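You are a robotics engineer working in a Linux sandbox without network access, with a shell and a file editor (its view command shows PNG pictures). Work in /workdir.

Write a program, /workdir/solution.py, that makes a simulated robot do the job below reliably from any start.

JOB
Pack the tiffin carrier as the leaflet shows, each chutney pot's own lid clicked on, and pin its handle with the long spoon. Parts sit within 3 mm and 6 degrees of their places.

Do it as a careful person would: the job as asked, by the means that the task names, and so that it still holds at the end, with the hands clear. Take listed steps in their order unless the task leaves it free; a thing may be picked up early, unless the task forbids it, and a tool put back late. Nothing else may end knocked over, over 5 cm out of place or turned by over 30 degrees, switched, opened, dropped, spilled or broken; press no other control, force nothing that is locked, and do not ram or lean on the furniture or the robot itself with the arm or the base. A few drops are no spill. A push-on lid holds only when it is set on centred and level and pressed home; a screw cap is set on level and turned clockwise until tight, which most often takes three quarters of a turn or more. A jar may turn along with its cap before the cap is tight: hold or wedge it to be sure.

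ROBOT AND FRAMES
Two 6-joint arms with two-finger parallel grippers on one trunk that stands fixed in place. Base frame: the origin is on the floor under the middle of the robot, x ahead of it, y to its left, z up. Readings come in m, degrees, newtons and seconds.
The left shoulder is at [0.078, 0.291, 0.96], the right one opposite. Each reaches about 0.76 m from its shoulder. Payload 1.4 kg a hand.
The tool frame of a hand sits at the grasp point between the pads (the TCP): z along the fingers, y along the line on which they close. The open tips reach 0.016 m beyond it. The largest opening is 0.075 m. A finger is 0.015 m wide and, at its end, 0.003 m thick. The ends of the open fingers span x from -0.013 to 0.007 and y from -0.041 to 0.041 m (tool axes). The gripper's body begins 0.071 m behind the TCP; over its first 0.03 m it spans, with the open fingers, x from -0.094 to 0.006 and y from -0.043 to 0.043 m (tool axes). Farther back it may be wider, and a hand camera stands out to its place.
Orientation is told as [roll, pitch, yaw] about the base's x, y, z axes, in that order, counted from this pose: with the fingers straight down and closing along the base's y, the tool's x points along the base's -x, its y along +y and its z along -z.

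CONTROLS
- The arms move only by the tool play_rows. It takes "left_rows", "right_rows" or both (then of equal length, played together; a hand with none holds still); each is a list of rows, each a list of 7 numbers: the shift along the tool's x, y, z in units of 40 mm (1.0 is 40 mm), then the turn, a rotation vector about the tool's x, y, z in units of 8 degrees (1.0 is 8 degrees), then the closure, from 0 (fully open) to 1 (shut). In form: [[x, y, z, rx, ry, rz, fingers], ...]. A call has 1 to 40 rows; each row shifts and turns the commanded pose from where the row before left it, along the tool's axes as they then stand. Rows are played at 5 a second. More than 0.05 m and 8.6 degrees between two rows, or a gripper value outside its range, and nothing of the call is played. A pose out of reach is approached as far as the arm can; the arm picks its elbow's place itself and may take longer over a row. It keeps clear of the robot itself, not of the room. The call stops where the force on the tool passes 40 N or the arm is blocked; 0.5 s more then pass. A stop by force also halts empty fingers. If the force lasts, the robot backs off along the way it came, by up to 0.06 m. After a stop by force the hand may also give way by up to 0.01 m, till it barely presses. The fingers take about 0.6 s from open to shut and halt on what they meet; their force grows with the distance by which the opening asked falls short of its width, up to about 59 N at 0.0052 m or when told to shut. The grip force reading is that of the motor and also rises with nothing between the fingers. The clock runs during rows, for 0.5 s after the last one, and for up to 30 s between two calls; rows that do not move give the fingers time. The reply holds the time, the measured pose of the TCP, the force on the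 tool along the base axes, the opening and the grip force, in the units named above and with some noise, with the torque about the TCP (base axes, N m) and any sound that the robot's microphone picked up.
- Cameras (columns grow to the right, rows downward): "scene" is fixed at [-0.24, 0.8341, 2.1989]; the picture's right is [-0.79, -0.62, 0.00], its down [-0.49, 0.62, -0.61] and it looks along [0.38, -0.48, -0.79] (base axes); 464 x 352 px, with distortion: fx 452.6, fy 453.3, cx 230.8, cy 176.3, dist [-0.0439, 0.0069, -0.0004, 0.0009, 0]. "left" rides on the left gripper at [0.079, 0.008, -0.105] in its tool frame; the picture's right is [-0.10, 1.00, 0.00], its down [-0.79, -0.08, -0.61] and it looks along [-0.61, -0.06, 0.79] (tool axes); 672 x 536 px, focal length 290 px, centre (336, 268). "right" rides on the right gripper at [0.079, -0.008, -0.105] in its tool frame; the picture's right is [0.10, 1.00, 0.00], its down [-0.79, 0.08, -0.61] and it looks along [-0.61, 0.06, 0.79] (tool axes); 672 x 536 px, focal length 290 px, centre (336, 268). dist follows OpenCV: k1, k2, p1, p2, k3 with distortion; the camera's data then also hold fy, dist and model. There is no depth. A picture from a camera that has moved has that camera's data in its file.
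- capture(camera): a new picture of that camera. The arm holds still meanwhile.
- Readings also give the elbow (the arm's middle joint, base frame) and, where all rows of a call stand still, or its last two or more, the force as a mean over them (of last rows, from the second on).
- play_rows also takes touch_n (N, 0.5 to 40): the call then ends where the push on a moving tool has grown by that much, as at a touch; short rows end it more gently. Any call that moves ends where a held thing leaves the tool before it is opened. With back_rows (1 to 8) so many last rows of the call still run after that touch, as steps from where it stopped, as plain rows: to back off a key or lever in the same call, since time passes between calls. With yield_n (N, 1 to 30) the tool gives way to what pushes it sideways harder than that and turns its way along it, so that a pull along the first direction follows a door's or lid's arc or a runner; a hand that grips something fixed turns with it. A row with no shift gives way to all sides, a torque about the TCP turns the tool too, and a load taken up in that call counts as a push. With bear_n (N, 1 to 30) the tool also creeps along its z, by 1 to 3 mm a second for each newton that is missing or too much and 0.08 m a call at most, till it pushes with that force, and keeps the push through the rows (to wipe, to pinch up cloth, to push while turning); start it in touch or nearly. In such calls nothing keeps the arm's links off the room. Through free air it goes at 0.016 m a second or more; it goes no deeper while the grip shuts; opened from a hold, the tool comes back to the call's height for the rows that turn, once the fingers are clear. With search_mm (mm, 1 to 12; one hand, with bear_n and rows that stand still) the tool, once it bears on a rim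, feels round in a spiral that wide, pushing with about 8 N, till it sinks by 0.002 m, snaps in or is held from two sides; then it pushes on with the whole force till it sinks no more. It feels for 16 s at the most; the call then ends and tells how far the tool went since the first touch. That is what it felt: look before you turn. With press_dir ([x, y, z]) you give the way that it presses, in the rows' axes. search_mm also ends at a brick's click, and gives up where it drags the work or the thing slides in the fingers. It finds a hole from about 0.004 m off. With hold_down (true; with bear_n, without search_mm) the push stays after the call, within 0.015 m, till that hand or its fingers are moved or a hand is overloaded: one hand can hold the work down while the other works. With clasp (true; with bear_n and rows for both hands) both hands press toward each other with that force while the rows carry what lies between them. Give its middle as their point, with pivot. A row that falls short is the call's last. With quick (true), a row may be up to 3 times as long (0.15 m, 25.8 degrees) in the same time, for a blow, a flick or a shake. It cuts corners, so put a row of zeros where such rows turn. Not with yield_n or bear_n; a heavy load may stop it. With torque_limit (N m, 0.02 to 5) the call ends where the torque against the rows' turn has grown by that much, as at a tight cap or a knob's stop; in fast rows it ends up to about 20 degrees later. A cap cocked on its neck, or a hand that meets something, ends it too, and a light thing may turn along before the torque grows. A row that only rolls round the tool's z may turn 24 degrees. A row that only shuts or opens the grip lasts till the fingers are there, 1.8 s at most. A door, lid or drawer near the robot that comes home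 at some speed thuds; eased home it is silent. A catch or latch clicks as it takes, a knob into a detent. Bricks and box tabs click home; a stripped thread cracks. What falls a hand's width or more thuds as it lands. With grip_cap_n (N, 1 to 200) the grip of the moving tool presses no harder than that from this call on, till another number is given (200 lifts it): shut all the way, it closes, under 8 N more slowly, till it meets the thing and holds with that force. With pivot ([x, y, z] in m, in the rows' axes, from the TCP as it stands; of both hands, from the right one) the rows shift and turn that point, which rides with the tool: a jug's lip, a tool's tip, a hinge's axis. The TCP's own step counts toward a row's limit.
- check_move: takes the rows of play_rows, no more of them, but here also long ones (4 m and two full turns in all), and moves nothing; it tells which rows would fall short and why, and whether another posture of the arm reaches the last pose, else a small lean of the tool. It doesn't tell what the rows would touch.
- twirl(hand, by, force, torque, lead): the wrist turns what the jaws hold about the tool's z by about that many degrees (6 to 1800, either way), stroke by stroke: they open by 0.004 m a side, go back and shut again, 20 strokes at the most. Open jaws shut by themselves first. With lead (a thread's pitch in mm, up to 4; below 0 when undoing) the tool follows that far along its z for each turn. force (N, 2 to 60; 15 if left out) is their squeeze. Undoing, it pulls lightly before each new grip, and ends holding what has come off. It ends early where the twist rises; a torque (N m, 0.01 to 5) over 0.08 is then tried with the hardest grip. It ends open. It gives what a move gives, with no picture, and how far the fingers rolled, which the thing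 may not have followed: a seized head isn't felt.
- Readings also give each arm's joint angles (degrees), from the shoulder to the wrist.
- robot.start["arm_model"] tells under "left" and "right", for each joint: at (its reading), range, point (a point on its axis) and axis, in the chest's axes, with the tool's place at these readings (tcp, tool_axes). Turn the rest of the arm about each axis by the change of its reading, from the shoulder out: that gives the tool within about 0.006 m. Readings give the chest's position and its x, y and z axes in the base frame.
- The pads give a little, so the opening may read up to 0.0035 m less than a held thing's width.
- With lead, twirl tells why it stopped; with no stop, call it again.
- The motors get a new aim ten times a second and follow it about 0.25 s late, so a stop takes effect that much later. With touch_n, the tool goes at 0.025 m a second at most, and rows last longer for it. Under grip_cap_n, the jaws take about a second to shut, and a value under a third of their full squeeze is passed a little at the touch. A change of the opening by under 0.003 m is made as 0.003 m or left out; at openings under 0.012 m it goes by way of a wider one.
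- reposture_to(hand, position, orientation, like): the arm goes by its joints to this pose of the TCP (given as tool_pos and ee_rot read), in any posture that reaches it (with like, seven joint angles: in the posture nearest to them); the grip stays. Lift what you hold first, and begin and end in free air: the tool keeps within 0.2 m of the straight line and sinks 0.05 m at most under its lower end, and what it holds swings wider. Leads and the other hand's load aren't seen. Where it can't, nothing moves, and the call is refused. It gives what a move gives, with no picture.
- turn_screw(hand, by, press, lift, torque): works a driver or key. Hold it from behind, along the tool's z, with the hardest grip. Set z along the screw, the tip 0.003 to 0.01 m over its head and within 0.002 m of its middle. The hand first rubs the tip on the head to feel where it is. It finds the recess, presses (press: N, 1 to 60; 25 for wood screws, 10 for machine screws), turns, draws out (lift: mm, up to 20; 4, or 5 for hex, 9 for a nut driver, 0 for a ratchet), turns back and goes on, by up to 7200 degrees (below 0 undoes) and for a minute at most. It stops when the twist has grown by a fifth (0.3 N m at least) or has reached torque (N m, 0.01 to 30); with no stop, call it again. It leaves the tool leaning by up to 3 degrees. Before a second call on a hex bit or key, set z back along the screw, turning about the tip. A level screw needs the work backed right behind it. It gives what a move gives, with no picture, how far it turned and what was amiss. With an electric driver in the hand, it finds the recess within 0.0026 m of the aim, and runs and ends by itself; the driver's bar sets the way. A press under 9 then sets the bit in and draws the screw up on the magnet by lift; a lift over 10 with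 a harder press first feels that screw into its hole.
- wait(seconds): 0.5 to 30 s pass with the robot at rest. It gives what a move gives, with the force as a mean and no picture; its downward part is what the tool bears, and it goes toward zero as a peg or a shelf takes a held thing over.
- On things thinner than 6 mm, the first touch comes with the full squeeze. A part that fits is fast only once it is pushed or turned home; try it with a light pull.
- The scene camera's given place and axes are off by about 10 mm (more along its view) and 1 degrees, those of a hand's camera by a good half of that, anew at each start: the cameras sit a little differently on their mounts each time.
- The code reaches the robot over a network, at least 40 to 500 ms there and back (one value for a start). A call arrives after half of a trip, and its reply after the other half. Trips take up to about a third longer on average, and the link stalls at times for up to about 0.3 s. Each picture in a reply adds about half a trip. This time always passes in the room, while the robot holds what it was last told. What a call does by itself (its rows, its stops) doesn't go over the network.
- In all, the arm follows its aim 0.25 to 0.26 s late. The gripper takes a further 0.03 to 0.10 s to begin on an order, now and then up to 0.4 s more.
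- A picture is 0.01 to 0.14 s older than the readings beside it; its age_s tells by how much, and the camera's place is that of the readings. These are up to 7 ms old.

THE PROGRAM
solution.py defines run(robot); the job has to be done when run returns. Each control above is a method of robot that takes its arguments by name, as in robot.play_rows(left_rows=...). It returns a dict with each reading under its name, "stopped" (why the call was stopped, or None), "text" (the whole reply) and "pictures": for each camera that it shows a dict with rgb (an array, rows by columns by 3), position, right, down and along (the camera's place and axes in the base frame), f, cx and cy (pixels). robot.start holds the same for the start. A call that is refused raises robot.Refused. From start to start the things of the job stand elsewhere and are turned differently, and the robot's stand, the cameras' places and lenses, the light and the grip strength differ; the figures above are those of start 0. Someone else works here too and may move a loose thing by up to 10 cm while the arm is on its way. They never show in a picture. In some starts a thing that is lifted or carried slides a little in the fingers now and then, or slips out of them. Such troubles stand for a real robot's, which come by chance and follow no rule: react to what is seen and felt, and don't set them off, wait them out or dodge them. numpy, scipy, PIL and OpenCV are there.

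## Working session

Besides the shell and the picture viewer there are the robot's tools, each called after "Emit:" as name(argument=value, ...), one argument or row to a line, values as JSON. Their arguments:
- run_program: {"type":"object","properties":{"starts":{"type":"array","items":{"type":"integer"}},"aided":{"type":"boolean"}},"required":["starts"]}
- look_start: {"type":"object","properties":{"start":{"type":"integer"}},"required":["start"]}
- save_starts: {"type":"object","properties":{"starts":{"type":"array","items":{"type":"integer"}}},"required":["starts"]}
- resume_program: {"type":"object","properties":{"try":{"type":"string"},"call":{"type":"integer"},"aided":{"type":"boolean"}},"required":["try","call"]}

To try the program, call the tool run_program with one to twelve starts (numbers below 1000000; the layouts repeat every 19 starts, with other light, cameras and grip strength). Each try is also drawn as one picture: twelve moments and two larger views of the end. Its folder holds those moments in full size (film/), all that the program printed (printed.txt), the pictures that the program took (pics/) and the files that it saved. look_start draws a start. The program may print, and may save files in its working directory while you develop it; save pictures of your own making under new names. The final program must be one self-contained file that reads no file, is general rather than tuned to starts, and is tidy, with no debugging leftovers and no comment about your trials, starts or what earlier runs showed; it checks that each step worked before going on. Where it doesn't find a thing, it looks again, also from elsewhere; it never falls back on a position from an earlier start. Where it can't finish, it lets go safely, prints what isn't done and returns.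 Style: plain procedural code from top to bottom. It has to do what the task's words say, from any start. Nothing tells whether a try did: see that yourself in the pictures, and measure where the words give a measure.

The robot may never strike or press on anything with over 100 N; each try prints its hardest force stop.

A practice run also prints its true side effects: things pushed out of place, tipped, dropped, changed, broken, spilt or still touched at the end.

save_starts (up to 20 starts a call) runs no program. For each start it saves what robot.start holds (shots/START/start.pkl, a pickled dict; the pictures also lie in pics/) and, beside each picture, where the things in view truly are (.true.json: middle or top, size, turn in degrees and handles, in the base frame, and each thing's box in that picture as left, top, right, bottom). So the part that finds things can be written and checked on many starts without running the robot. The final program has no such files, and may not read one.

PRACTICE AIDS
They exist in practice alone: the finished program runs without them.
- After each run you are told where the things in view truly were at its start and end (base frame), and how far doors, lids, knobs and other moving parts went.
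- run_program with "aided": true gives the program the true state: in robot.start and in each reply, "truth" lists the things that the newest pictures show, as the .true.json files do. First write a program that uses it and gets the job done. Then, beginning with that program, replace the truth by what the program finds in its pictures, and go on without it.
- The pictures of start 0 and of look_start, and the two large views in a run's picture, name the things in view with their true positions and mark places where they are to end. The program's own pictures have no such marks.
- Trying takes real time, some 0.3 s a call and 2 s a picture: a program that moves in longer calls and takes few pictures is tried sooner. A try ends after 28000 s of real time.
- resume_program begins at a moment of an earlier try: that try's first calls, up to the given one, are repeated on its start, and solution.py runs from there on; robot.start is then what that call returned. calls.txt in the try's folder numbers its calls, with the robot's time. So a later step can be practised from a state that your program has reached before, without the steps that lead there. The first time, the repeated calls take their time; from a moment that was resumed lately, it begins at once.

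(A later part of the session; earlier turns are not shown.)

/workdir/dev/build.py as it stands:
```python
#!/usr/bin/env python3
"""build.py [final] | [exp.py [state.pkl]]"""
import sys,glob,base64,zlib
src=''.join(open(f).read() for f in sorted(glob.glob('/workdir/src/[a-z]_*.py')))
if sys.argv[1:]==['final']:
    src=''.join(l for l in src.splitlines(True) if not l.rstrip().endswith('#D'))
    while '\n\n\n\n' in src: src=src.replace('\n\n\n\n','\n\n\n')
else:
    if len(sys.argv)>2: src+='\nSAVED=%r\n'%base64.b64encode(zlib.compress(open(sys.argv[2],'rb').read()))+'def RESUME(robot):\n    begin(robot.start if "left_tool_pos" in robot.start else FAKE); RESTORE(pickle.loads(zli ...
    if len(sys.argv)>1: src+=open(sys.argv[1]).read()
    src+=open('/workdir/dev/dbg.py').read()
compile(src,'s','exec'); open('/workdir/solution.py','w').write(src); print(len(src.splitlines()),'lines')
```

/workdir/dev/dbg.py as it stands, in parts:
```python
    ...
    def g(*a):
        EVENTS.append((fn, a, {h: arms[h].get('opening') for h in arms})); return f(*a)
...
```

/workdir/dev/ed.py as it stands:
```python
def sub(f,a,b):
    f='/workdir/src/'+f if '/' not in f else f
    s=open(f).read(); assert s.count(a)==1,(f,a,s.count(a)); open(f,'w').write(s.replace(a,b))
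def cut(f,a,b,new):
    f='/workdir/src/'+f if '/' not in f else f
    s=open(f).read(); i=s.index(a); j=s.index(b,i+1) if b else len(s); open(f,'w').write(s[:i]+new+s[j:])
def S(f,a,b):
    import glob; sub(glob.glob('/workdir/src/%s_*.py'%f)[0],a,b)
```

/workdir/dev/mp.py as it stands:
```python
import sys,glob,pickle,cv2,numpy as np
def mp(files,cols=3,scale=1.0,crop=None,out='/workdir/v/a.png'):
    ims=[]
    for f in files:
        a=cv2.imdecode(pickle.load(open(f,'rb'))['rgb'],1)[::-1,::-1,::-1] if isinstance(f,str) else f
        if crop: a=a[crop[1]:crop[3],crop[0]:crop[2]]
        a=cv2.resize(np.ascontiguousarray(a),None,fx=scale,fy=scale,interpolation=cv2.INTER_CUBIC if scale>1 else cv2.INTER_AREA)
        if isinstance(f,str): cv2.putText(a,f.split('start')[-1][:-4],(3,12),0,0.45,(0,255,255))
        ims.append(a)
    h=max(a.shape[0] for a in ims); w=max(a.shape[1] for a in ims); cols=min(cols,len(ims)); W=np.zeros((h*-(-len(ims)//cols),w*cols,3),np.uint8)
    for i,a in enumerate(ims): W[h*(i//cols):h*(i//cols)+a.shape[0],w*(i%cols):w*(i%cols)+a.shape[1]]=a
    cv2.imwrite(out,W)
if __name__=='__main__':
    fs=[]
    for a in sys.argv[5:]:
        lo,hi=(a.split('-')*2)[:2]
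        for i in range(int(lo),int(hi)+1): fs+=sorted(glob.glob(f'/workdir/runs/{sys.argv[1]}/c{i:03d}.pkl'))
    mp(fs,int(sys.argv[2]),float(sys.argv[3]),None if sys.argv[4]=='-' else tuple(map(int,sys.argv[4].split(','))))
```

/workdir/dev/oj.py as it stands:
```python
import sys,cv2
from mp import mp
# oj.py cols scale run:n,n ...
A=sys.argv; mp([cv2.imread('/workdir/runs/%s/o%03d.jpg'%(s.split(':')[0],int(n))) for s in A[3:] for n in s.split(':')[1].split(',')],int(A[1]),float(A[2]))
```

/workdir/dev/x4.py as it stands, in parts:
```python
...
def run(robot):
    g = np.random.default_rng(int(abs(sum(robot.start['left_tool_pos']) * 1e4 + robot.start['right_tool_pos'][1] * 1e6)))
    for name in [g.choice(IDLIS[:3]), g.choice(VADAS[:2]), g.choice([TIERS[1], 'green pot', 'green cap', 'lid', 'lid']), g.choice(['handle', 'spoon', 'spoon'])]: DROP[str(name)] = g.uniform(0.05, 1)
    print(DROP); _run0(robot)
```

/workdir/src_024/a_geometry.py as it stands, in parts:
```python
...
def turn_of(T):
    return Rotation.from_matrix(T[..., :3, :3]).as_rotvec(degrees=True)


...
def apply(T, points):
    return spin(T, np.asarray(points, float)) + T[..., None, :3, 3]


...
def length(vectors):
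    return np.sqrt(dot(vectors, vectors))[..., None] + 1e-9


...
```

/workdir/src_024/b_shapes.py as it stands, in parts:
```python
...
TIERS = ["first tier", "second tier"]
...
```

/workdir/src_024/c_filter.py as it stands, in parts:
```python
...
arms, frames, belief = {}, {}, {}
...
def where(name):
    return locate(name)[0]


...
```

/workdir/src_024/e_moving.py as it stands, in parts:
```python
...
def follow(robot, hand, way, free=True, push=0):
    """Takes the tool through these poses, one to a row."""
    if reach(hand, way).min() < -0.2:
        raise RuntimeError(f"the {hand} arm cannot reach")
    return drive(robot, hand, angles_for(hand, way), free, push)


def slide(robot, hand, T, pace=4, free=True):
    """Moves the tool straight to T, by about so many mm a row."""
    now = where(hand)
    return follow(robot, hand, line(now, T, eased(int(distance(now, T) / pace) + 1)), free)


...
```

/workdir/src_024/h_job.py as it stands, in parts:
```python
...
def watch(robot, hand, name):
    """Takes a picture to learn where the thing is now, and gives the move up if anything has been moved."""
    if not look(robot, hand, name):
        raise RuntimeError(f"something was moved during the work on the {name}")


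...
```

View /workdir/v/a.png

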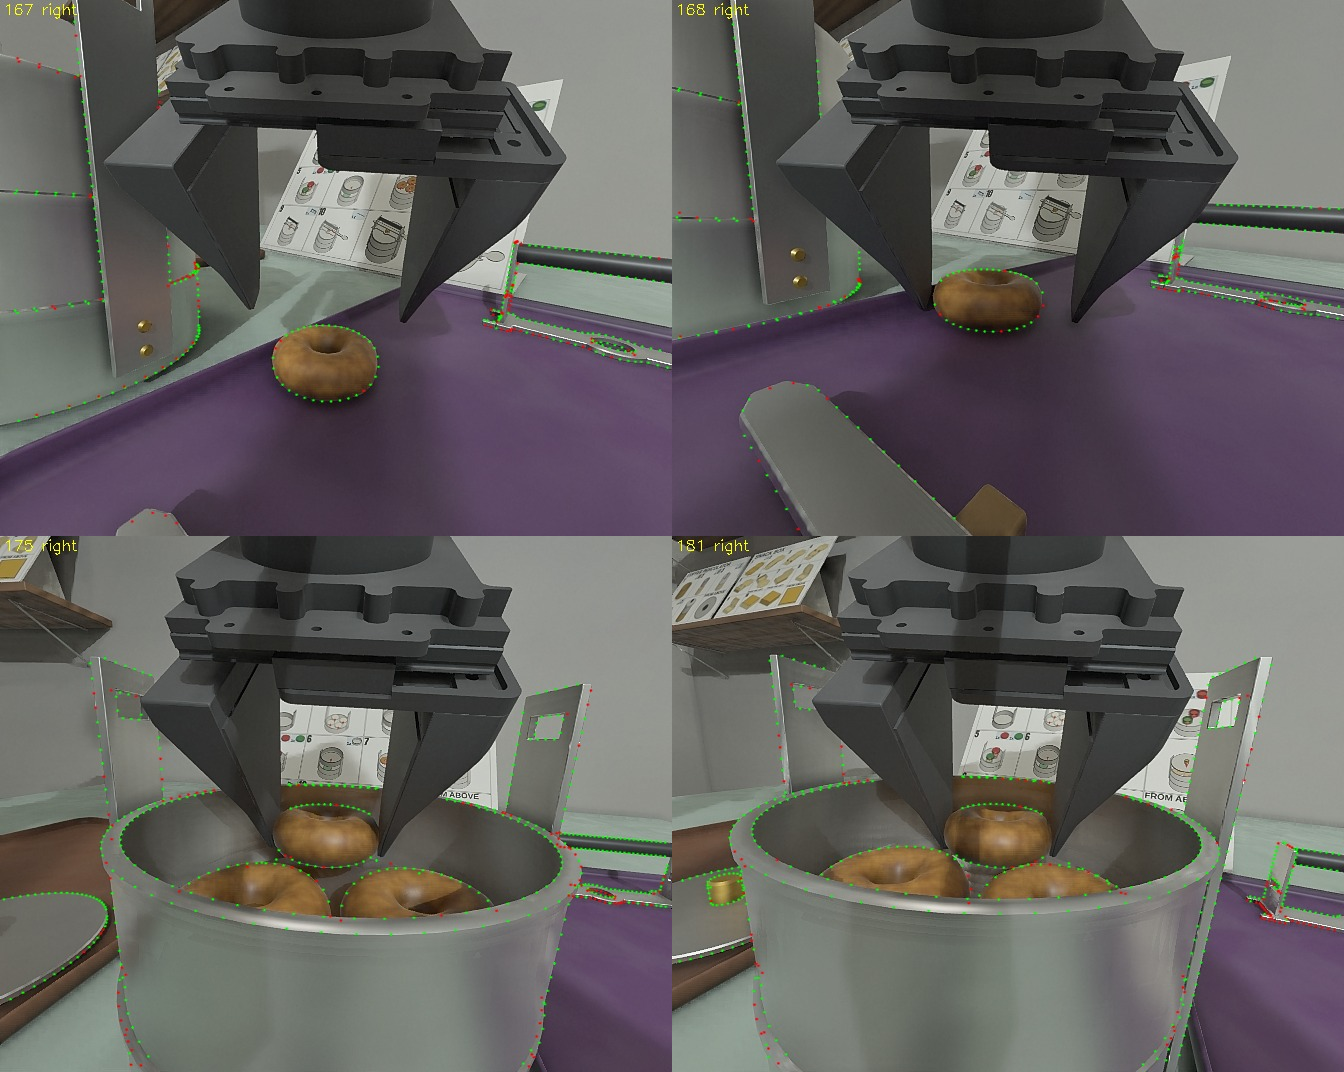

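```bash
cd /workdir/dev; cat > t38.py <<'E'
import sys,glob,re
# chance slips / slides of held things
for run in sys.argv[1:]:
  for d in sorted(glob.glob('/workdir/runs/%s_*'%run)):
    try: L=open(d+'/log.txt').read().split('\n')
    except: continue
    cur=None; held=False; ev=[]; n=0; t0=0
    for l in L:
        if m:=re.match(r'(\d+) STEP (.*) (\d+)',l): cur=m[2]
        if m:=re.match(r'(\d+) grip (left|right) (\S+) ',l):
            if m[3]=='0.0' and not held: n+=1; t0=int(m[1])
            held=m[3]=='0.0'
        if held and (m:=re.match(r'(\d+) +MOVED (\D+) (\S+) (\S+)',l)) and m[2]==cur and float(m[3])<0.5: ev.append('slid %s #%d+%d %s/%s'%(cur,n,int(m[1])-t0,m[3],m[4]))
        if m:=re.match(r'(\d+) MISHAP stopped in row (\d+).*left the tool',l): ev.append('OUT %s #%d+%d r%s'%(cur,n,int(m[1])-t0,m[2])); held=False
        if m:=re.match(r'(\d+) +LOST (\D+) found',l): ev.append('[mv %s]'%m[2])
    if ev: print(d.split('/')[-1],'; '.join(ev)[:200])
E
python3 t38.py 015 016 019 020 021 024
```

```text
019_start1 [mv third idli]; slid first tier #6+2 0.25/3; [mv carrier]; slid lid #16+6 0.25/1; [mv carrier]
019_start12 [mv third idli]
019_start14 [mv green pot]
019_start15 slid second tier #12+6 0.32/1; slid third vada #15+5 0.27/1
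019_start18 [mv carrier]; [mv carrier]; slid first tier #12+6 0.48/1
019_start3 slid red pot #13+2 0.19/1; slid lid #20+6 0.43/1
019_start4 slid spoon #24+45 0.43/1
020_start19 slid spoon #17+34 0.44/1; slid spoon #17+40 0.44/1
020_start25 slid red cap #9+14 0.34/1; slid second tier #11+22 0.34/1; OUT spoon #18+1 r7
020_start33 slid carrier #1+4 0.44/1; slid first tier #7+6 0.44/1; slid green pot #9+7 0.48/1; slid first vada #13+5 0.33/1; slid second vada #15+5 0.26/1
020_start34 slid spoon #17+35 0.38/1; slid spoon #17+41 0.39/3
020_start35 slid green pot #10+5 0.48/1; slid spoon #21+40 0.37/3; slid spoon #21+46 0.42/1
020_start37 [mv lid]; slid second tier #13+6 0.41/1
021_start39 slid first idli #2+7 0.43/1; OUT second vada #14+3 r27; slid second vada #16+2 0.35/3; slid second vada #16+7 0.33/3; slid second vada #16+14 0.30/1; OUT second vada #16+16 r7
021_start40 OUT first idli #2+3 r11; slid first tier #10+6 0.39/1
021_start41 slid carrier #1+2 0.44/1
021_start43 slid first tier #6+7 0.41/1; [mv first vada]; OUT first vada #12+3 r1; OUT third vada #16+3 r28
021_start45 slid second tier #13+6 0.48/1
021_start48 [mv first vada]
021_start49 slid handle #16+6 0.46/1
021_start53 slid second vada #14+6 0.47/1
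024_start40 [mv red pot]
024_start61 [mv fourth idli]; slid first tier #6+6 0.41/1; slid second vada #15+5 0.45/1
024_start67 [mv third vada]
024_start71 OUT first idli #2+1 r7; slid first vada #14+6 0.37/1
```

```bash
cd /workdir/dev; python3 - <<'E'
from ed import *
S('e','''    misses = []
    for attempt in range(12):
        misses.append((apply(where(hand), marks) - apply(T, marks)) / slack)
        if length(misses[-1]).max() < 0.9 + 0.08 * attempt and norm(turn_of(inv(T) @ where(hand))) < 1:
            break
        if attempt > 1 and length(np.mean(misses[-2:], 0)).max() > 4:
            arms[hand]["sag"] = np.zeros(6)
            raise RuntimeError(f"something is in the {hand} hand's way")
        slide(robot, hand, T, 3)
''','''    misses = []
    for attempt in range(12):
        misses.append((apply(where(hand), marks) - apply(T, marks)) / slack)
        if length(misses[-1]).max() < 0.9 + 0.08 * attempt and norm(turn_of(inv(T) @ where(hand))) < 1:
            break
        if attempt > 2 and length(np.mean(misses[-2:], 0)).max() > 4:
            arms[hand]["sag"] = np.zeros(6)
            raise RuntimeError(f"something is in the {hand} hand's way")
        slide(robot, hand, T, 3)
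    else:
        arms[hand]["sag"] = np.zeros(6)
''')
S('g','''    taking += 3 * (where(name) @ turns)[:, 2, 1]**2 * (len(turns) > 2)
''','''    closing = (where(name) @ turns)[:, :3, 1]
    taking += 3 * closing[:, 2]**2 * (len(turns) > 2) + sum(0.1 * (closing @ failed)**4 for failed in frames[name]["failed"])
''')
S('g','''    """The tool's pose in the thing's frame that is best for taking it and for letting it go at its goal."""''',
'''    """The tool's pose in the thing's frame that is best for taking it and for letting it go at its goal.
    The fingers should close along a level line, and not along one that has just failed."""''')
S('c','known=False, lost=True, on=None)','known=False, lost=True, on=None, failed=[])')
S('h','''    watch(robot, hand, name)
    follow(robot, hand, where(name) @ way[:3:-1])
''','''    watch(robot, hand, name)
    frames[name]["failed"].append((where(name) @ hold)[:3, 1])
    follow(robot, hand, where(name) @ way[:3:-1])
''')
S('h','''    frames[name].setdefault("home", where(name))
''','''    frames[name].setdefault("home", where(name))
    frames[name]["failed"].clear()
''')
E
grep -n "handle" ../runs/023_start58/log.txt | grep -i "MISHAP\|SOUGHT\|CHECK dropped" | cut -c1-250 | head; grep -n -A3 "forced drop handle" ../runs/023_start58/log.txt | cut -c1-200; cat t29.py; cat ld.py
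```

```text
792:696 MISHAP forced drop handle [ 601. -158.  150.] rel [211. 148.]
882:781 MISHAP the handle cannot be found
967:864 MISHAP the handle cannot be found
1052:947 MISHAP the handle cannot be found
1137:1030 MISHAP the handle cannot be found
1222:1113 MISHAP the handle cannot be found
792:696 MISHAP forced drop handle [ 601. -158.  150.] rel [211. 148.]
793-697 !! None ['heard: thud']
794-697 grip right 20.0 200 -> 20.0 0.0
795-698 CHECK dropped han NOTRUTH mine(210.7 148.0 149.8) | C [0.408, 0.02] -77.0 0
from ld import *
import sys,ld,time,re
# t29.py : replays the searches of a run
def JS(run,name,ns,pan):
    views=[]
    for n in ns:
        d=LP(run,n); T0=where(name); forget(name)
        Rb=type('R',(),dict(capture=lambda camera: dict(pictures={camera:d['shot']}))); views.append(searching_view(Rb,d['hand']))
    floor=max((where(p)[:3,3] for p in ["carrier",*TIERS,"lid"] if rides_on(p,["carrier"])),key=lambda p:p[2])+FLOOR*Z; S=[]; ld.LOG=lambda *a,**k: S.append(a[0]); DEBUG.clear(); t=time.time()
    ok=find_fallen(views,name,*((floor,65,0) if pan else (np.r_[T0[:2,3],742],140,2))); T=where(name); c=(inv(where('carrier'))@T@pose(CZ[frames[name]['kind']]*Z))[:3,3]-CZ[frames[name]['kind']]*Z
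    return '%s %s %s %s t%.0f %.0fs'%(ok,S[-1],DEBUG[-1][1] if DEBUG else '',c.round(1),np.degrees(np.arccos(T[2,2])),time.time()-t)
if __name__=='__main__':
  for run in sorted(glob.glob('/workdir/runs/%s*'%sys.argv[1])):
    pics=[]
    for l in open(run+'/log.txt'):
        if m:=re.match(r'\d+ pic (\d+)',l): pics.append(int(m[1]))
        if m:=re.match(r'\d+ STEP (.*) \d+',l): name=m[1]; pics=[]
        if m:=re.match(r'\d+ CHECK found \w+ true\((\S+) (\S+) (\S+) (\S+)\)',l): print(run[-2:],SHORT(name),m.groups(),JS(run.split('/')[-1],name,pics[-3:],np.hypot(float(m[1]),float(m[2]))<65),flush=True)
  if len(sys.argv)>2:
    for ns in (146,147,148),(155,156,157): print(JS('021_start39','second vada',ns,False))
import glob,pickle,cv2,numpy as np,os
src=''.join(open(f).read() for f in sorted(glob.glob('/workdir/src/[a-z]_*.py')))
if 'def run(' not in src: src+='\ndef run(r): pass\n'
os.chdir('/tmp')
exec(src+open('/workdir/dev/dbg.py').read())
VERB=[False]
def LOG(*a,file=None):
    if VERB[0]: print(*a)
study=_study
FAKE={h+k:v for h in ("left","right") for k,v in dict(_tool_pos=[.3,0,.95],_ee_rot=[0,0,0],_opening=.075,_force=[0,0,0],_finger_force=0).items()}
def LP(run,n):
    d=pickle.load(open('/workdir/runs/%s/p%03d.pkl'%(run,n),'rb')); begin(FAKE); RESTORE(d['state']); d['shot']['rgb']=cv2.imdecode(d['shot']['rgb'],1); return d
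def LM(run,tag):
    begin(FAKE); RESTORE(pickle.load(open('/workdir/runs/%s/m_%s.pkl'%(run,tag),'rb')))
```

```bash
cd /workdir/dev; grep "MISHAP lies" ../runs/023_start58/log.txt | tail -1 | cut -c1-200; awk '$1>=698 && $1<=730' ../runs/023_start58/log.txt | grep "pic\|STEP" | cut -c1-60; N=$(awk '$1>=698 && $2=="pic" {print $3}' ../runs/023_start58/log.txt | head -4 | paste -sd,); python3 oj.py 2 1 023_start58:$N
```

```text
698 MISHAP lies [([0.686, -0.147, 0.763], 97)]
698 STEP handle 2
702 pic 223 right rig:0.88:0.1:0 spo:0.86:0.8:2
704 pic 224 right rig:0.86:0.1:0 spo:0.47:1.4:2 car:0.75:1.8
706 pic 225 right rig:0.89:0.1:0
708 pic 226 right rig:0.88:0.1:0 car:0.75:1.1:3 lid:0.67:0.6
711 pic 227 right rig:0.86:0.0:0 spo:0.82:0.4:2 car:0.78:0.9
713 pic 228 right rig:0.87:0.1:0 spo:0.8:0.8:2 car:0.73:1.3:
715 pic 229 right rig:0.88:0.1:0 spo:0.9:1.1:2 car:0.78:0.6:
717 pic 230 right rig:0.88:0.1:0 spo:0.85:0.6:2 car:0.75:0.9
720 pic 231 right rig:0.89:0.1:0 spo:0.84:1.1:2
722 pic 232 right rig:0.87:0.0:0 car:0.75:0.7:3 lid:0.65:1.4
724 pic 233 right rig:0.89:0.0:0 car:0.79:0.6:3 lid:0.79:0.5
726 pic 234 right rig:0.89:0.0:0 car:0.74:2.2:2 lid:0.76:0.5
729 pic 235 right rig:0.87:0.1:0 spo:0.88:1.1:2
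```

View /workdir/v/a.png

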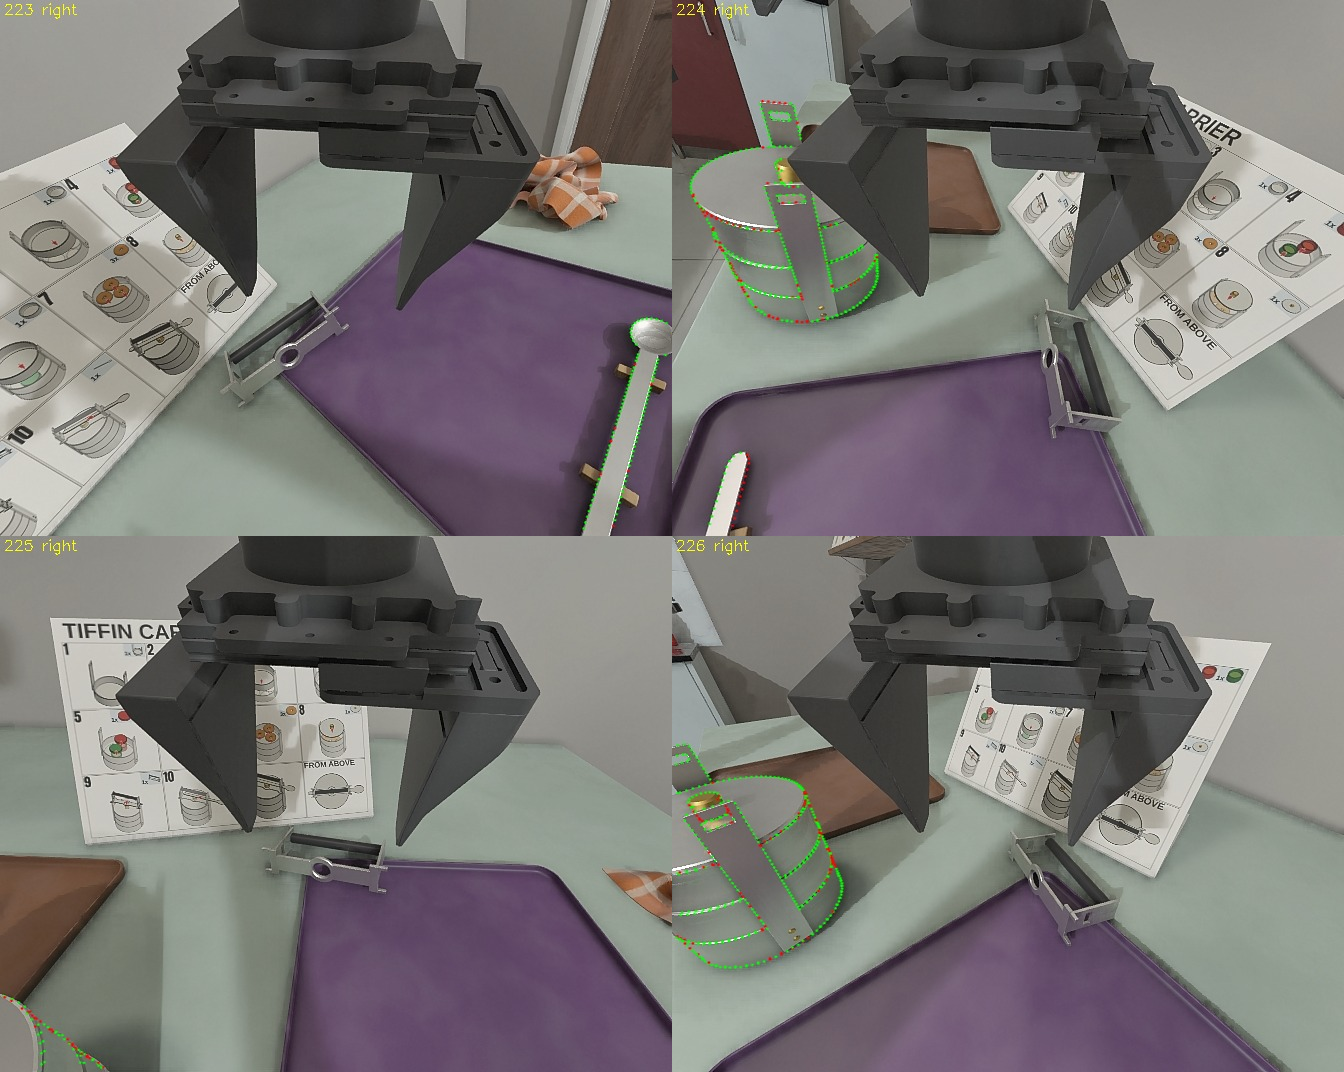

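```bash
cd /workdir/dev; python3 - <<'E'
s=open('x4.py').read()
s=s.replace("g.choice([TIERS[1], 'green pot', 'green cap', 'lid', 'lid']), g.choice(['handle', 'spoon', 'spoon'])]","g.choice(['red cap', 'green cap', 'lid']), 'spoon']")
open('x4.py','w').write(s)
E
python3 build.py x4.py
```

```text
1577 lines
```

Emit:
run_program(
  starts=[73,74,75,76,77,78,79,80,81,82],
  aided=true,
)

```text
start 73: the program ran to its end; ended at 1415 s after 760 calls; force stops 0; side effects: none; picture: runs/025_start73/film.png
truly, at the start (base frame, m): tiffin carrier middle [0.526, -0.068, 0.826], turned -85.0 degrees; idli middle [0.457, -0.228, 0.753], turned -93.0 degrees; idli middle [0.454, -0.304, 0.753], turned -93.0 degrees; idli middle [0.451, -0.379, 0.753], turned -93.0 degrees; idli middle [0.447, -0.455, 0.753], turned -93.0 degrees; steel tier middle [0.425, 0.317, 0.767], turned -91.0 degrees; steel tier middle [0.591, 0.314, 0.767], turned -91.0 degrees; mint chutney pot middle [0.547, 0.197, 0.757], turned -91.0 degrees; tomato chutney pot middle [0.546, 0.121, 0.757], turned -91.0 degrees; vada middle [0.542, -0.25, 0.754], turned -93.0 degrees; vada middle [0.538, -0.345, 0.754], turned -93.0 degrees; vada middle [0.534, -0.44, 0.754], turned -93.0 degrees; tiffin lid middle [0.422, 0.161, 0.757], turned -91.0 degrees; carrying handle middle [0.63, -0.349, 0.777], turned -93.0 degrees; long tiffin spoon middle [0.385, -0.337, 0.754], turned -93.0 degrees; green pot lid middle [0.627, 0.195, 0.749], turned -91.0 degrees
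truly, at the end (base frame, m): tiffin carrier middle [0.403, -0.028, 0.826], turned -79.0 degrees; steel tier middle [0.403, -0.03, 0.845], turned -138.0 degrees; steel tier middle [0.403, -0.029, 0.804], turned -127.0 degrees; tiffin lid middle [0.403, -0.028, 0.876], turned -97.0 degrees; carrying handle middle [0.403, -0.028, 0.905], turned -79.0 degrees; long tiffin spoon middle [0.405, -0.045, 0.897], turned -79.0 degrees; purple tray middle [0.52, -0.345, 0.747], turned -93.0 degrees; brown tray middle [0.508, 0.237, 0.747], turned -91.0 degrees; dishcloth middle [0.556, -0.647, 0.759], its own corners [[0.514, -0.624, 0.741], [0.511, -0.703, 0.747], [0.653, -0.694, 0.742], [0.7, -0.572, 0.741]], 27% lying open
{'first idli': 0.9498280142767442, 'first vada': 0.13176640129025374, 'lid': 0.751041992279128, 'spoon': 0.4477082416150916}
Mishap: dropped
Mishap: something was moved during the work on the fourth idli
Mishap: dropped
Mishap: dropped
Mishap: dropped
The carrier is packed and pinned.
real 1945 cpu 181 pics 243

start 74: the program ran to its end; ended at 1633 s after 801 calls; force stops 0; side effects: none; picture: runs/025_start74/film.png
truly, at the start (base frame, m): tiffin carrier middle [0.523, -0.041, 0.826], turned -81.0 degrees; idli middle [0.457, -0.216, 0.753], turned -90.0 degrees; idli middle [0.457, -0.292, 0.753], turned -90.0 degrees; idli middle [0.457, -0.368, 0.753], turned -90.0 degrees; idli middle [0.457, -0.444, 0.753], turned -90.0 degrees; steel tier middle [0.434, 0.321, 0.767], turned -94.0 degrees; steel tier middle [0.599, 0.31, 0.767], turned -94.0 degrees; mint chutney pot middle [0.55, 0.195, 0.757], turned -94.0 degrees; tomato chutney pot middle [0.545, 0.119, 0.757], turned -94.0 degrees; vada middle [0.543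, -0.235, 0.754], turned -90.0 degrees; vada middle [0.543, -0.33, 0.754], turned -90.0 degrees; vada middle [0.543, -0.425, 0.754], turned -90.0 degrees; tiffin lid middle [0.424, 0.165, 0.757], turned -94.0 degrees; carrying handle middle [0.635, -0.33, 0.777], turned -90.0 degrees; long tiffin spoon middle [0.39, -0.329, 0.754], turned -90.0 degrees; green pot lid middle [0.63, 0.19, 0.749], turned -94.0 degrees
truly, at the end (base frame, m): tiffin carrier middle [0.407, -0.026, 0.826], turned -80.0 degrees; steel tier middle [0.407, -0.026, 0.845], turned 173.0 degrees; steel tier middle [0.407, -0.026, 0.804], turned -131.0 degrees; tiffin lid middle [0.407, -0.026, 0.876], turned -114.0 degrees; carrying handle middle [0.407, -0.026, 0.905], turned -79.0 degrees; long tiffin spoon middle [0.41, -0.045, 0.897], turned -79.0 degrees; purple tray middle [0.525, -0.33, 0.747], turned -90.0 degrees; brown tray middle [0.512, 0.238, 0.747], turned -94.0 degrees; dishcloth middle [0.556, -0.646, 0.759], its own corners [[0.515, -0.624, 0.741], [0.511, -0.703, 0.747], [0.653, -0.694, 0.742], [0.7, -0.571, 0.741]], 27% lying open
{'second idli': 0.08988524103820764, 'first vada': 0.2260789239955634, 'red cap': 0.6996213006916895, 'spoon': 0.247270781175978}
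Mishap: dropped
Mishap: something was moved during the work on the second idli
Mishap: dropped
Mishap: dropped
Mishap: dropped
The carrier is packed and pinned.
real 1999 cpu 196 pics 249

start 75: the program ran to its end; ended at 1894 s after 800 calls; force stops 0; side effects: none; picture: runs/025_start75/film.png
truly, at the start (base frame, m): tiffin carrier middle [0.524, 0.097, 0.826], turned -115.0 degrees; idli middle [0.452, -0.066, 0.753], turned -90.0 degrees; idli middle [0.452, -0.142, 0.753], turned -90.0 degrees; idli middle [0.452, -0.218, 0.753], turned -90.0 degrees; idli middle [0.452, -0.294, 0.753], turned -90.0 degrees; steel tier middle [0.438, 0.466, 0.767], turned -90.0 degrees; steel tier middle [0.604, 0.468, 0.767], turned -90.0 degrees; mint chutney pot middle [0.563, 0.349, 0.757], turned -90.0 degrees; tomato chutney pot middle [0.564, 0.273, 0.757], turned -90.0 degrees; vada middle [0.538, -0.085, 0.754], turned -90.0 degrees; vada middle [0.538, -0.18, 0.754], turned -90.0 degrees; vada middle [0.538, -0.275, 0.754], turned -90.0 degrees; tiffin lid middle [0.439, 0.31, 0.757], turned -90.0 degrees; carrying handle middle [0.63, -0.18, 0.777], turned -90.0 degrees; long tiffin spoon middle [0.385, -0.179, 0.754], turned -90.0 degrees; green pot lid middle [0.643, 0.35, 0.749], turned -90.0 degrees
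truly, at the end (base frame, m): tiffin carrier middle [0.398, 0.075, 0.826], turned -79.0 degrees; steel tier middle [0.399, 0.075, 0.804], turned 143.0 degrees; steel tier middle [0.398, 0.075, 0.845], turned -110.0 degrees; tiffin lid middle [0.399, 0.075, 0.876], turned -126.0 degrees; carrying handle middle [0.399, 0.075, 0.905], turned -79.0 degrees; long tiffin spoon middle [0.407, -0.17, 0.746], turned -91.0 degrees; brown tray middle [0.523, 0.389, 0.747], turned -90.0 degrees; purple tray middle [0.52, -0.18, 0.747], turned -90.0 degrees; dishcloth middle [0.556, -0.497, 0.759], its own corners [[0.514, -0.474, 0.741], [0.511, -0.553, 0.747], [0.653, -0.544, 0.742], [0.7, -0.422, 0.741]], 27% lying open
{'third idli': 0.578831216704416, 'second vada': 0.49918656886788737, 'red cap': 0.5558291985508268, 'spoon': 0.29431990819448134}
Mishap: dropped
Mishap: dropped
Mishap: something is in the right hand's way
Mishap: dropped
Mishap: the second vada has to be gripped in another way
Mishap: dropped
Mishap: something is in the right hand's way
Mishap: something is in the right hand's way
Mishap: something is in the right hand's way
Mishap: something is in the right hand's way
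Not in place: spoon
real 2187 cpu 194 pics 251

start 76: the program ran to its end; ended at 1875 s after 829 calls; force stops 0; side effects: none; picture: runs/025_start76/film.png
truly, at the start (base frame, m): tiffin carrier middle [0.554, 0.008, 0.826], turned -104.0 degrees; idli middle [0.449, -0.188, 0.753], turned -88.0 degrees; idli middle [0.452, -0.264, 0.753], turned -88.0 degrees; idli middle [0.455, -0.34, 0.753], turned -88.0 degrees; idli middle [0.459, -0.416, 0.753], turned -88.0 degrees; steel tier middle [0.425, 0.367, 0.767], turned -88.0 degrees; steel tier middle [0.591, 0.372, 0.767], turned -88.0 degrees; mint chutney pot middle [0.553, 0.253, 0.757], turned -88.0 degrees; tomato chutney pot middle [0.555, 0.177, 0.757], turned -88.0 degrees; vada middle [0.536, -0.203, 0.754], turned -88.0 degrees; vada middle [0.54, -0.298, 0.754], turned -88.0 degrees; vada middle [0.544, -0.393, 0.754], turned -88.0 degrees; tiffin lid middle [0.43, 0.211, 0.757], turned -88.0 degrees; carrying handle middle [0.632, -0.294, 0.777], turned -88.0 degrees; long tiffin spoon middle [0.387, -0.304, 0.754], turned -88.0 degrees; green pot lid middle [0.633, 0.256, 0.749], turned -88.0 degrees
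truly, at the end (base frame, m): tiffin carrier middle [0.402, -0.003, 0.826], turned -79.0 degrees; steel tier middle [0.402, -0.004, 0.804], turned -149.0 degrees; steel tier middle [0.401, -0.003, 0.845], turned -112.0 degrees; tiffin lid middle [0.402, -0.003, 0.876], turned -116.0 degrees; carrying handle middle [0.401, -0.004, 0.905], turned -79.0 degrees; long tiffin spoon middle [0.408, -0.291, 0.746], turned -88.0 degrees; purple tray middle [0.522, -0.299, 0.747], turned -88.0 degrees; brown tray middle [0.512, 0.292, 0.747], turned -88.0 degrees; dishcloth middle [0.556, -0.596, 0.759], its own corners [[0.515, -0.574, 0.741], [0.511, -0.653, 0.747], [0.653, -0.644, 0.742], [0.7, -0.521, 0.741]], 27% lying open
{'first idli': 0.34425015192638814, 'second vada': 0.8239168084833213, 'red cap': 0.46806106027730143, 'spoon': 0.25402701470455863}
Mishap: dropped
Mishap: the right arm cannot reach
Mishap: dropped
Mishap: dropped
Mishap: dropped
Mishap: something is in the right hand's way
Mishap: something is in the right hand's way
Mishap: something is in the right hand's way
Mishap: something is in the right hand's way
Not in place: spoon
real 2260 cpu 220 pics 260

start 77: the program ran to its end; ended at 1548 s after 828 calls; force stops 0; side effects: none; picture: runs/025_start77/film.png
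truly, at the start (base frame, m): tiffin carrier middle [0.532, -0.016, 0.826], turned -95.0 degrees; idli middle [0.452, -0.166, 0.753], turned -90.0 degrees; idli middle [0.452, -0.242, 0.753], turned -90.0 degrees; idli middle [0.452, -0.318, 0.753], turned -90.0 degrees; idli middle [0.452, -0.394, 0.753], turned -90.0 degrees; steel tier middle [0.421, 0.347, 0.767], turned -90.0 degrees; steel tier middle [0.587, 0.346, 0.767], turned -90.0 degrees; mint chutney pot middle [0.545, 0.228, 0.757], turned -90.0 degrees; tomato chutney pot middle [0.544, 0.152, 0.757], turned -90.0 degrees; vada middle [0.538, -0.185, 0.754], turned -90.0 degrees; vada middle [0.538, -0.28, 0.754], turned -90.0 degrees; vada middle [0.538, -0.375, 0.754], turned -90.0 degrees; tiffin lid middle [0.42, 0.191, 0.757], turned -90.0 degrees; carrying handle middle [0.63, -0.28, 0.777], turned -90.0 degrees; long tiffin spoon middle [0.385, -0.279, 0.754], turned -90.0 degrees; green pot lid middle [0.625, 0.228, 0.749], turned -90.0 degrees
truly, at the end (base frame, m): tiffin carrier middle [0.401, 0.001, 0.826], turned -80.0 degrees; steel tier middle [0.401, 0.002, 0.804], turned 140.0 degrees; steel tier middle [0.401, 0.001, 0.845], turned -124.0 degrees; tiffin lid middle [0.402, 0.001, 0.876], turned -123.0 degrees; carrying handle middle [0.401, 0.002, 0.905], turned -80.0 degrees; long tiffin spoon middle [0.405, -0.017, 0.897], turned -80.0 degrees; brown tray middle [0.505, 0.268, 0.747], turned -90.0 degrees; purple tray middle [0.52, -0.28, 0.747], turned -90.0 degrees; dishcloth middle [0.556, -0.596, 0.759], its own corners [[0.515, -0.574, 0.741], [0.511, -0.653, 0.747], [0.653, -0.644, 0.742], [0.7, -0.521, 0.741]], 27% lying open
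{'second idli': 0.4763349129799487, 'first vada': 0.5371823849053907, 'green cap': 0.213315163505517, 'spoon': 0.07460036494577717}
Mishap: dropped
Mishap: something was moved during the work on the fourth idli
Mishap: dropped
Mishap: dropped
Mishap: dropped
The carrier is packed and pinned.
real 1967 cpu 211 pics 265

start 78: the program ran to its end; ended at 2508 s after 1049 calls; force stops 0; side effects: none; picture: runs/025_start78/film.png
truly, at the start (base frame, m): tiffin carrier middle [0.544, 0.004, 0.826], turned -93.0 degrees; idli middle [0.453, -0.169, 0.753], turned -91.0 degrees; idli middle [0.452, -0.245, 0.753], turned -91.0 degrees; idli middle [0.451, -0.321, 0.753], turned -91.0 degrees; idli middle [0.449, -0.397, 0.753], turned -91.0 degrees; steel tier middle [0.423, 0.376, 0.767], turned -93.0 degrees; steel tier middle [0.589, 0.368, 0.767], turned -93.0 degrees; mint chutney pot middle [0.542, 0.252, 0.757], turned -93.0 degrees; tomato chutney pot middle [0.538, 0.176, 0.757], turned -93.0 degrees; vada middle [0.539, -0.189, 0.754], turned -91.0 degrees; vada middle [0.537, -0.284, 0.754], turned -91.0 degrees; vada middle [0.536, -0.379, 0.754], turned -91.0 degrees; tiffin lid middle [0.416, 0.22, 0.757], turned -93.0 degrees; carrying handle middle [0.629, -0.286, 0.777], turned -91.0 degrees; long tiffin spoon middle [0.384, -0.28, 0.754], turned -91.0 degrees; green pot lid middle [0.622, 0.249, 0.749], turned -93.0 degrees
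truly, at the end (base frame, m): tiffin carrier middle [0.401, -0.005, 0.826], turned -79.0 degrees; steel tier middle [0.401, -0.006, 0.804], turned 143.0 degrees; steel tier middle [0.401, -0.005, 0.845], turned -117.0 degrees; vada middle [0.39, -0.037, 0.836], turned 83.0 degrees; vada middle [0.433, 0.0, 0.836], turned -71.0 degrees; tiffin lid middle [0.383, 0.064, 0.926], turned -116.0 degrees; carrying handle middle [0.629, -0.286, 0.777], turned -91.0 degrees; long tiffin spoon middle [0.384, -0.28, 0.754], turned -91.0 degrees; brown tray middle [0.504, 0.294, 0.747], turned -93.0 degrees; purple tray middle [0.519, -0.284, 0.747], turned -91.0 degrees; dishcloth middle [0.556, -0.597, 0.759], its own corners [[0.514, -0.574, 0.741], [0.511, -0.653, 0.747], [0.653, -0.644, 0.742], [0.7, -0.522, 0.741]], 27% lying open
{'third idli': 0.7911479172485703, 'second vada': 0.8111869781768101, 'lid': 0.6559265065664661, 'spoon': 0.7686986803372335}
Mishap: dropped
Mishap: the fingers missed the third idli
Mishap: dropped
Mishap: dropped
Mishap: the lid cannot be found
Mishap: the lid cannot be found
Mishap: the lid cannot be found
Mishap: the lid cannot be found
Mishap: the lid cannot be found
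Not in place: lid, handle, spoon
real 2885 cpu 504 pics 391

start 79: the program ran to its end; ended at 938 s after 479 calls; force stops 0; side effects: tc cap0 is still touched; picture: runs/025_start79/film.png
truly, at the start (base frame, m): tiffin carrier middle [0.524, 0.052, 0.826], turned -84.0 degrees; idli middle [0.446, -0.106, 0.753], turned -87.0 degrees; idli middle [0.45, -0.182, 0.753], turned -87.0 degrees; idli middle [0.453, -0.258, 0.753], turned -87.0 degrees; idli middle [0.457, -0.334, 0.753], turned -87.0 degrees; steel tier middle [0.439, 0.419, 0.767], turned -91.0 degrees; steel tier middle [0.605, 0.417, 0.767], turned -91.0 degrees; mint chutney pot middle [0.561, 0.3, 0.757], turned -91.0 degrees; tomato chutney pot middle [0.56, 0.224, 0.757], turned -91.0 degrees; vada middle [0.533, -0.121, 0.754], turned -87.0 degrees; vada middle [0.537, -0.216, 0.754], turned -87.0 degrees; vada middle [0.542, -0.311, 0.754], turned -87.0 degrees; tiffin lid middle [0.437, 0.263, 0.757], turned -91.0 degrees; carrying handle middle [0.629, -0.212, 0.777], turned -87.0 degrees; long tiffin spoon middle [0.385, -0.222, 0.754], turned -87.0 degrees; green pot lid middle [0.641, 0.299, 0.749], turned -91.0 degrees
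truly, at the end (base frame, m): tiffin carrier middle [0.403, 0.034, 0.826], turned -79.0 degrees; steel tier middle [0.404, 0.035, 0.804], turned 145.0 degrees; steel tier middle [0.605, 0.417, 0.767], turned -91.0 degrees; mint chutney pot middle [0.373, 0.029, 0.798], turned 33.0 degrees; tomato chutney pot middle [0.433, 0.041, 0.798], turned -72.0 degrees; vada middle [0.533, -0.121, 0.754], turned -87.0 degrees; vada middle [0.538, -0.216, 0.754], turned -87.0 degrees; vada middle [0.542, -0.311, 0.754], turned -87.0 degrees; tiffin lid middle [0.437, 0.263, 0.757], turned -91.0 degrees; carrying handle middle [0.629, -0.212, 0.777], turned -87.0 degrees; long tiffin spoon middle [0.385, -0.222, 0.754], turned -87.0 degrees; green pot lid middle [0.376, 0.028, 0.852], turned -53.0 degrees; red pot lid middle [0.433, 0.041, 0.809], turned -70.0 degrees; purple tray middle [0.52, -0.217, 0.747], turned -87.0 degrees; dishcloth middle [0.556, -0.547, 0.759], its own corners [[0.514, -0.524, 0.741], [0.511, -0.603, 0.747], [0.653, -0.594, 0.742], [0.7, -0.472, 0.741]], 27% lying open; brown tray middle [0.522, 0.34, 0.747], turned -91.0 degrees
{'first idli': 0.6949237570992791, 'second vada': 0.7825663162875243, 'green cap': 0.6934901996797331, 'spoon': 0.8991274362766558}
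Mishap: dropped
Mishap: dropped
Mishap: the green cap does not go in
Mishap: the left hand has no free way
Mishap: the left hand has no free way
Mishap: the left hand has no free way
Mishap: the left hand has no free way
Mishap: the left hand has no free way
Mishap: the left hand has no free way
Not in place: green cap, second tier, first vada, second vada, third vada, lid, handle, spoon
real 1118 cpu 115 pics 147

start 80: the program ran to its end; ended at 1002 s after 526 calls; force stops 0; side effects: tc cap1 is still touched; picture: runs/025_start80/film.png
truly, at the start (base frame, m): tiffin carrier middle [0.531, 0.003, 0.826], turned -90.0 degrees; idli middle [0.441, -0.157, 0.753], turned -86.0 degrees; idli middle [0.446, -0.233, 0.753], turned -86.0 degrees; idli middle [0.452, -0.309, 0.753], turned -86.0 degrees; idli middle [0.457, -0.385, 0.753], turned -86.0 degrees; steel tier middle [0.418, 0.341, 0.767], turned -88.0 degrees; steel tier middle [0.584, 0.348, 0.767], turned -88.0 degrees; mint chutney pot middle [0.547, 0.228, 0.757], turned -88.0 degrees; tomato chutney pot middle [0.55, 0.152, 0.757], turned -88.0 degrees; vada middle [0.528, -0.17, 0.754], turned -86.0 degrees; vada middle [0.535, -0.265, 0.754], turned -86.0 degrees; vada middle [0.542, -0.36, 0.754], turned -86.0 degrees; tiffin lid middle [0.424, 0.185, 0.757], turned -88.0 degrees; carrying handle middle [0.627, -0.258, 0.777], turned -86.0 degrees; long tiffin spoon middle [0.382, -0.275, 0.754], turned -86.0 degrees; green pot lid middle [0.627, 0.231, 0.749], turned -88.0 degrees
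truly, at the end (base frame, m): tiffin carrier middle [0.403, 0.002, 0.826], turned -81.0 degrees; steel tier middle [0.403, 0.002, 0.804], turned -148.0 degrees; steel tier middle [0.584, 0.348, 0.767], turned -88.0 degrees; mint chutney pot middle [0.373, -0.002, 0.798], turned -68.0 degrees; tomato chutney pot middle [0.434, 0.008, 0.798], turned -73.0 degrees; vada middle [0.528, -0.17, 0.754], turned -86.0 degrees; vada middle [0.535, -0.265, 0.754], turned -86.0 degrees; vada middle [0.542, -0.36, 0.754], turned -86.0 degrees; tiffin lid middle [0.424, 0.185, 0.757], turned -88.0 degrees; carrying handle middle [0.627, -0.258, 0.777], turned -86.0 degrees; long tiffin spoon middle [0.382, -0.275, 0.754], turned -86.0 degrees; green pot lid middle [0.627, 0.231, 0.749], turned -88.0 degrees; red pot lid middle [0.433, 0.008, 0.854], turned 119.0 degrees; purple tray middle [0.517, -0.266, 0.747], turned -86.0 degrees; brown tray middle [0.505, 0.267, 0.747], turned -88.0 degrees; dishcloth middle [0.556, -0.597, 0.759], its own corners [[0.514, -0.574, 0.741], [0.511, -0.653, 0.747], [0.653, -0.644, 0.742], [0.7, -0.522, 0.741]], 27% lying open
{'third idli': 0.7720792529174827, 'first vada': 0.7866351451444351, 'red cap': 0.2328675010057073, 'spoon': 0.34512956218818436}
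Mishap: dropped
Mishap: dropped
Mishap: the red cap does not go in
Mishap: the red cap does not go in
Mishap: the left hand has no free way
Mishap: the left hand has no free way
Mishap: the left hand has no free way
Mishap: the left hand has no free way
Not in place: red cap, green cap, second tier, first vada, second vada, third vada, lid, handle, spoon
real 1240 cpu 124 pics 158

start 81: the program ran to its end; ended at 1511 s after 748 calls; force stops 0; side effects: none; picture: runs/025_start81/film.png
truly, at the start (base frame, m): tiffin carrier middle [0.563, 0.006, 0.826], turned -85.0 degrees; idli middle [0.452, -0.166, 0.753], turned -90.0 degrees; idli middle [0.452, -0.242, 0.753], turned -90.0 degrees; idli middle [0.452, -0.318, 0.753], turned -90.0 degrees; idli middle [0.452, -0.394, 0.753], turned -90.0 degrees; steel tier middle [0.434, 0.37, 0.767], turned -92.0 degrees; steel tier middle [0.6, 0.365, 0.767], turned -92.0 degrees; mint chutney pot middle [0.554, 0.248, 0.757], turned -92.0 degrees; tomato chutney pot middle [0.552, 0.172, 0.757], turned -92.0 degrees; vada middle [0.538, -0.185, 0.754], turned -90.0 degrees; vada middle [0.538, -0.28, 0.754], turned -90.0 degrees; vada middle [0.538, -0.375, 0.754], turned -90.0 degrees; tiffin lid middle [0.429, 0.214, 0.757], turned -92.0 degrees; carrying handle middle [0.63, -0.28, 0.777], turned -90.0 degrees; long tiffin spoon middle [0.385, -0.279, 0.754], turned -90.0 degrees; green pot lid middle [0.634, 0.246, 0.749], turned -92.0 degrees
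truly, at the end (base frame, m): tiffin carrier middle [0.4, -0.002, 0.826], turned -80.0 degrees; steel tier middle [0.399, -0.002, 0.804], turned 143.0 degrees; steel tier middle [0.399, -0.002, 0.845], turned -105.0 degrees; tiffin lid middle [0.4, -0.002, 0.876], turned -124.0 degrees; carrying handle middle [0.399, -0.001, 0.905], turned -80.0 degrees; long tiffin spoon middle [0.404, -0.02, 0.897], turned -80.0 degrees; purple tray middle [0.52, -0.28, 0.747], turned -90.0 degrees; brown tray middle [0.515, 0.289, 0.747], turned -92.0 degrees; dishcloth middle [0.556, -0.597, 0.759], its own corners [[0.514, -0.574, 0.741], [0.511, -0.653, 0.747], [0.653, -0.644, 0.742], [0.7, -0.522, 0.741]], 27% lying open
{'third idli': 0.570662313890866, 'first vada': 0.9134006336417075, 'green cap': 0.7240209464869418, 'spoon': 0.7722617689366893}
Mishap: dropped
Mishap: dropped
Mishap: dropped
Mishap: dropped
The carrier is packed and pinned.
real 1870 cpu 189 pics 240

start 82: the program ran to its end; ended at 1570 s after 735 calls; force stops 0; side effects: none; picture: runs/025_start82/film.png
truly, at the start (base frame, m): tiffin carrier middle [0.554, 0.0, 0.826], turned -110.0 degrees; idli middle [0.45, -0.165, 0.753], turned -89.0 degrees; idli middle [0.451, -0.241, 0.753], turned -89.0 degrees; idli middle [0.453, -0.317, 0.753], turned -89.0 degrees; idli middle [0.454, -0.393, 0.753], turned -89.0 degrees; steel tier middle [0.426, 0.363, 0.767], turned -88.0 degrees; steel tier middle [0.592, 0.37, 0.767], turned -88.0 degrees; mint chutney pot middle [0.554, 0.251, 0.757], turned -88.0 degrees; tomato chutney pot middle [0.558, 0.175, 0.757], turned -88.0 degrees; vada middle [0.536, -0.182, 0.754], turned -89.0 degrees; vada middle [0.538, -0.277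, 0.754], turned -89.0 degrees; vada middle [0.54, -0.372, 0.754], turned -89.0 degrees; tiffin lid middle [0.432, 0.207, 0.757], turned -88.0 degrees; carrying handle middle [0.63, -0.275, 0.777], turned -89.0 degrees; long tiffin spoon middle [0.385, -0.279, 0.754], turned -89.0 degrees; green pot lid middle [0.634, 0.254, 0.749], turned -88.0 degrees
truly, at the end (base frame, m): tiffin carrier middle [0.404, -0.001, 0.826], turned -80.0 degrees; steel tier middle [0.404, 0.0, 0.845], turned -136.0 degrees; steel tier middle [0.404, -0.001, 0.804], turned -129.0 degrees; tiffin lid middle [0.405, -0.001, 0.876], turned -36.0 degrees; carrying handle middle [0.404, -0.001, 0.905], turned -80.0 degrees; long tiffin spoon middle [0.408, -0.02, 0.897], turned -80.0 degrees; brown tray middle [0.513, 0.289, 0.747], turned -88.0 degrees; purple tray middle [0.52, -0.278, 0.747], turned -89.0 degrees; dishcloth middle [0.556, -0.596, 0.759], its own corners [[0.515, -0.574, 0.741], [0.511, -0.653, 0.747], [0.653, -0.644, 0.742], [0.7, -0.521, 0.741]], 27% lying open
{'first idli': 0.8549501900855743, 'first vada': 0.8431794792172213, 'lid': 0.28566878971190574, 'spoon': 0.8282295605733009}
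Mishap: dropped
Mishap: something was moved during the work on the fourth idli
Mishap: dropped
Mishap: dropped
Mishap: dropped
The carrier is packed and pinned.
real 1970 cpu 178 pics 232
```

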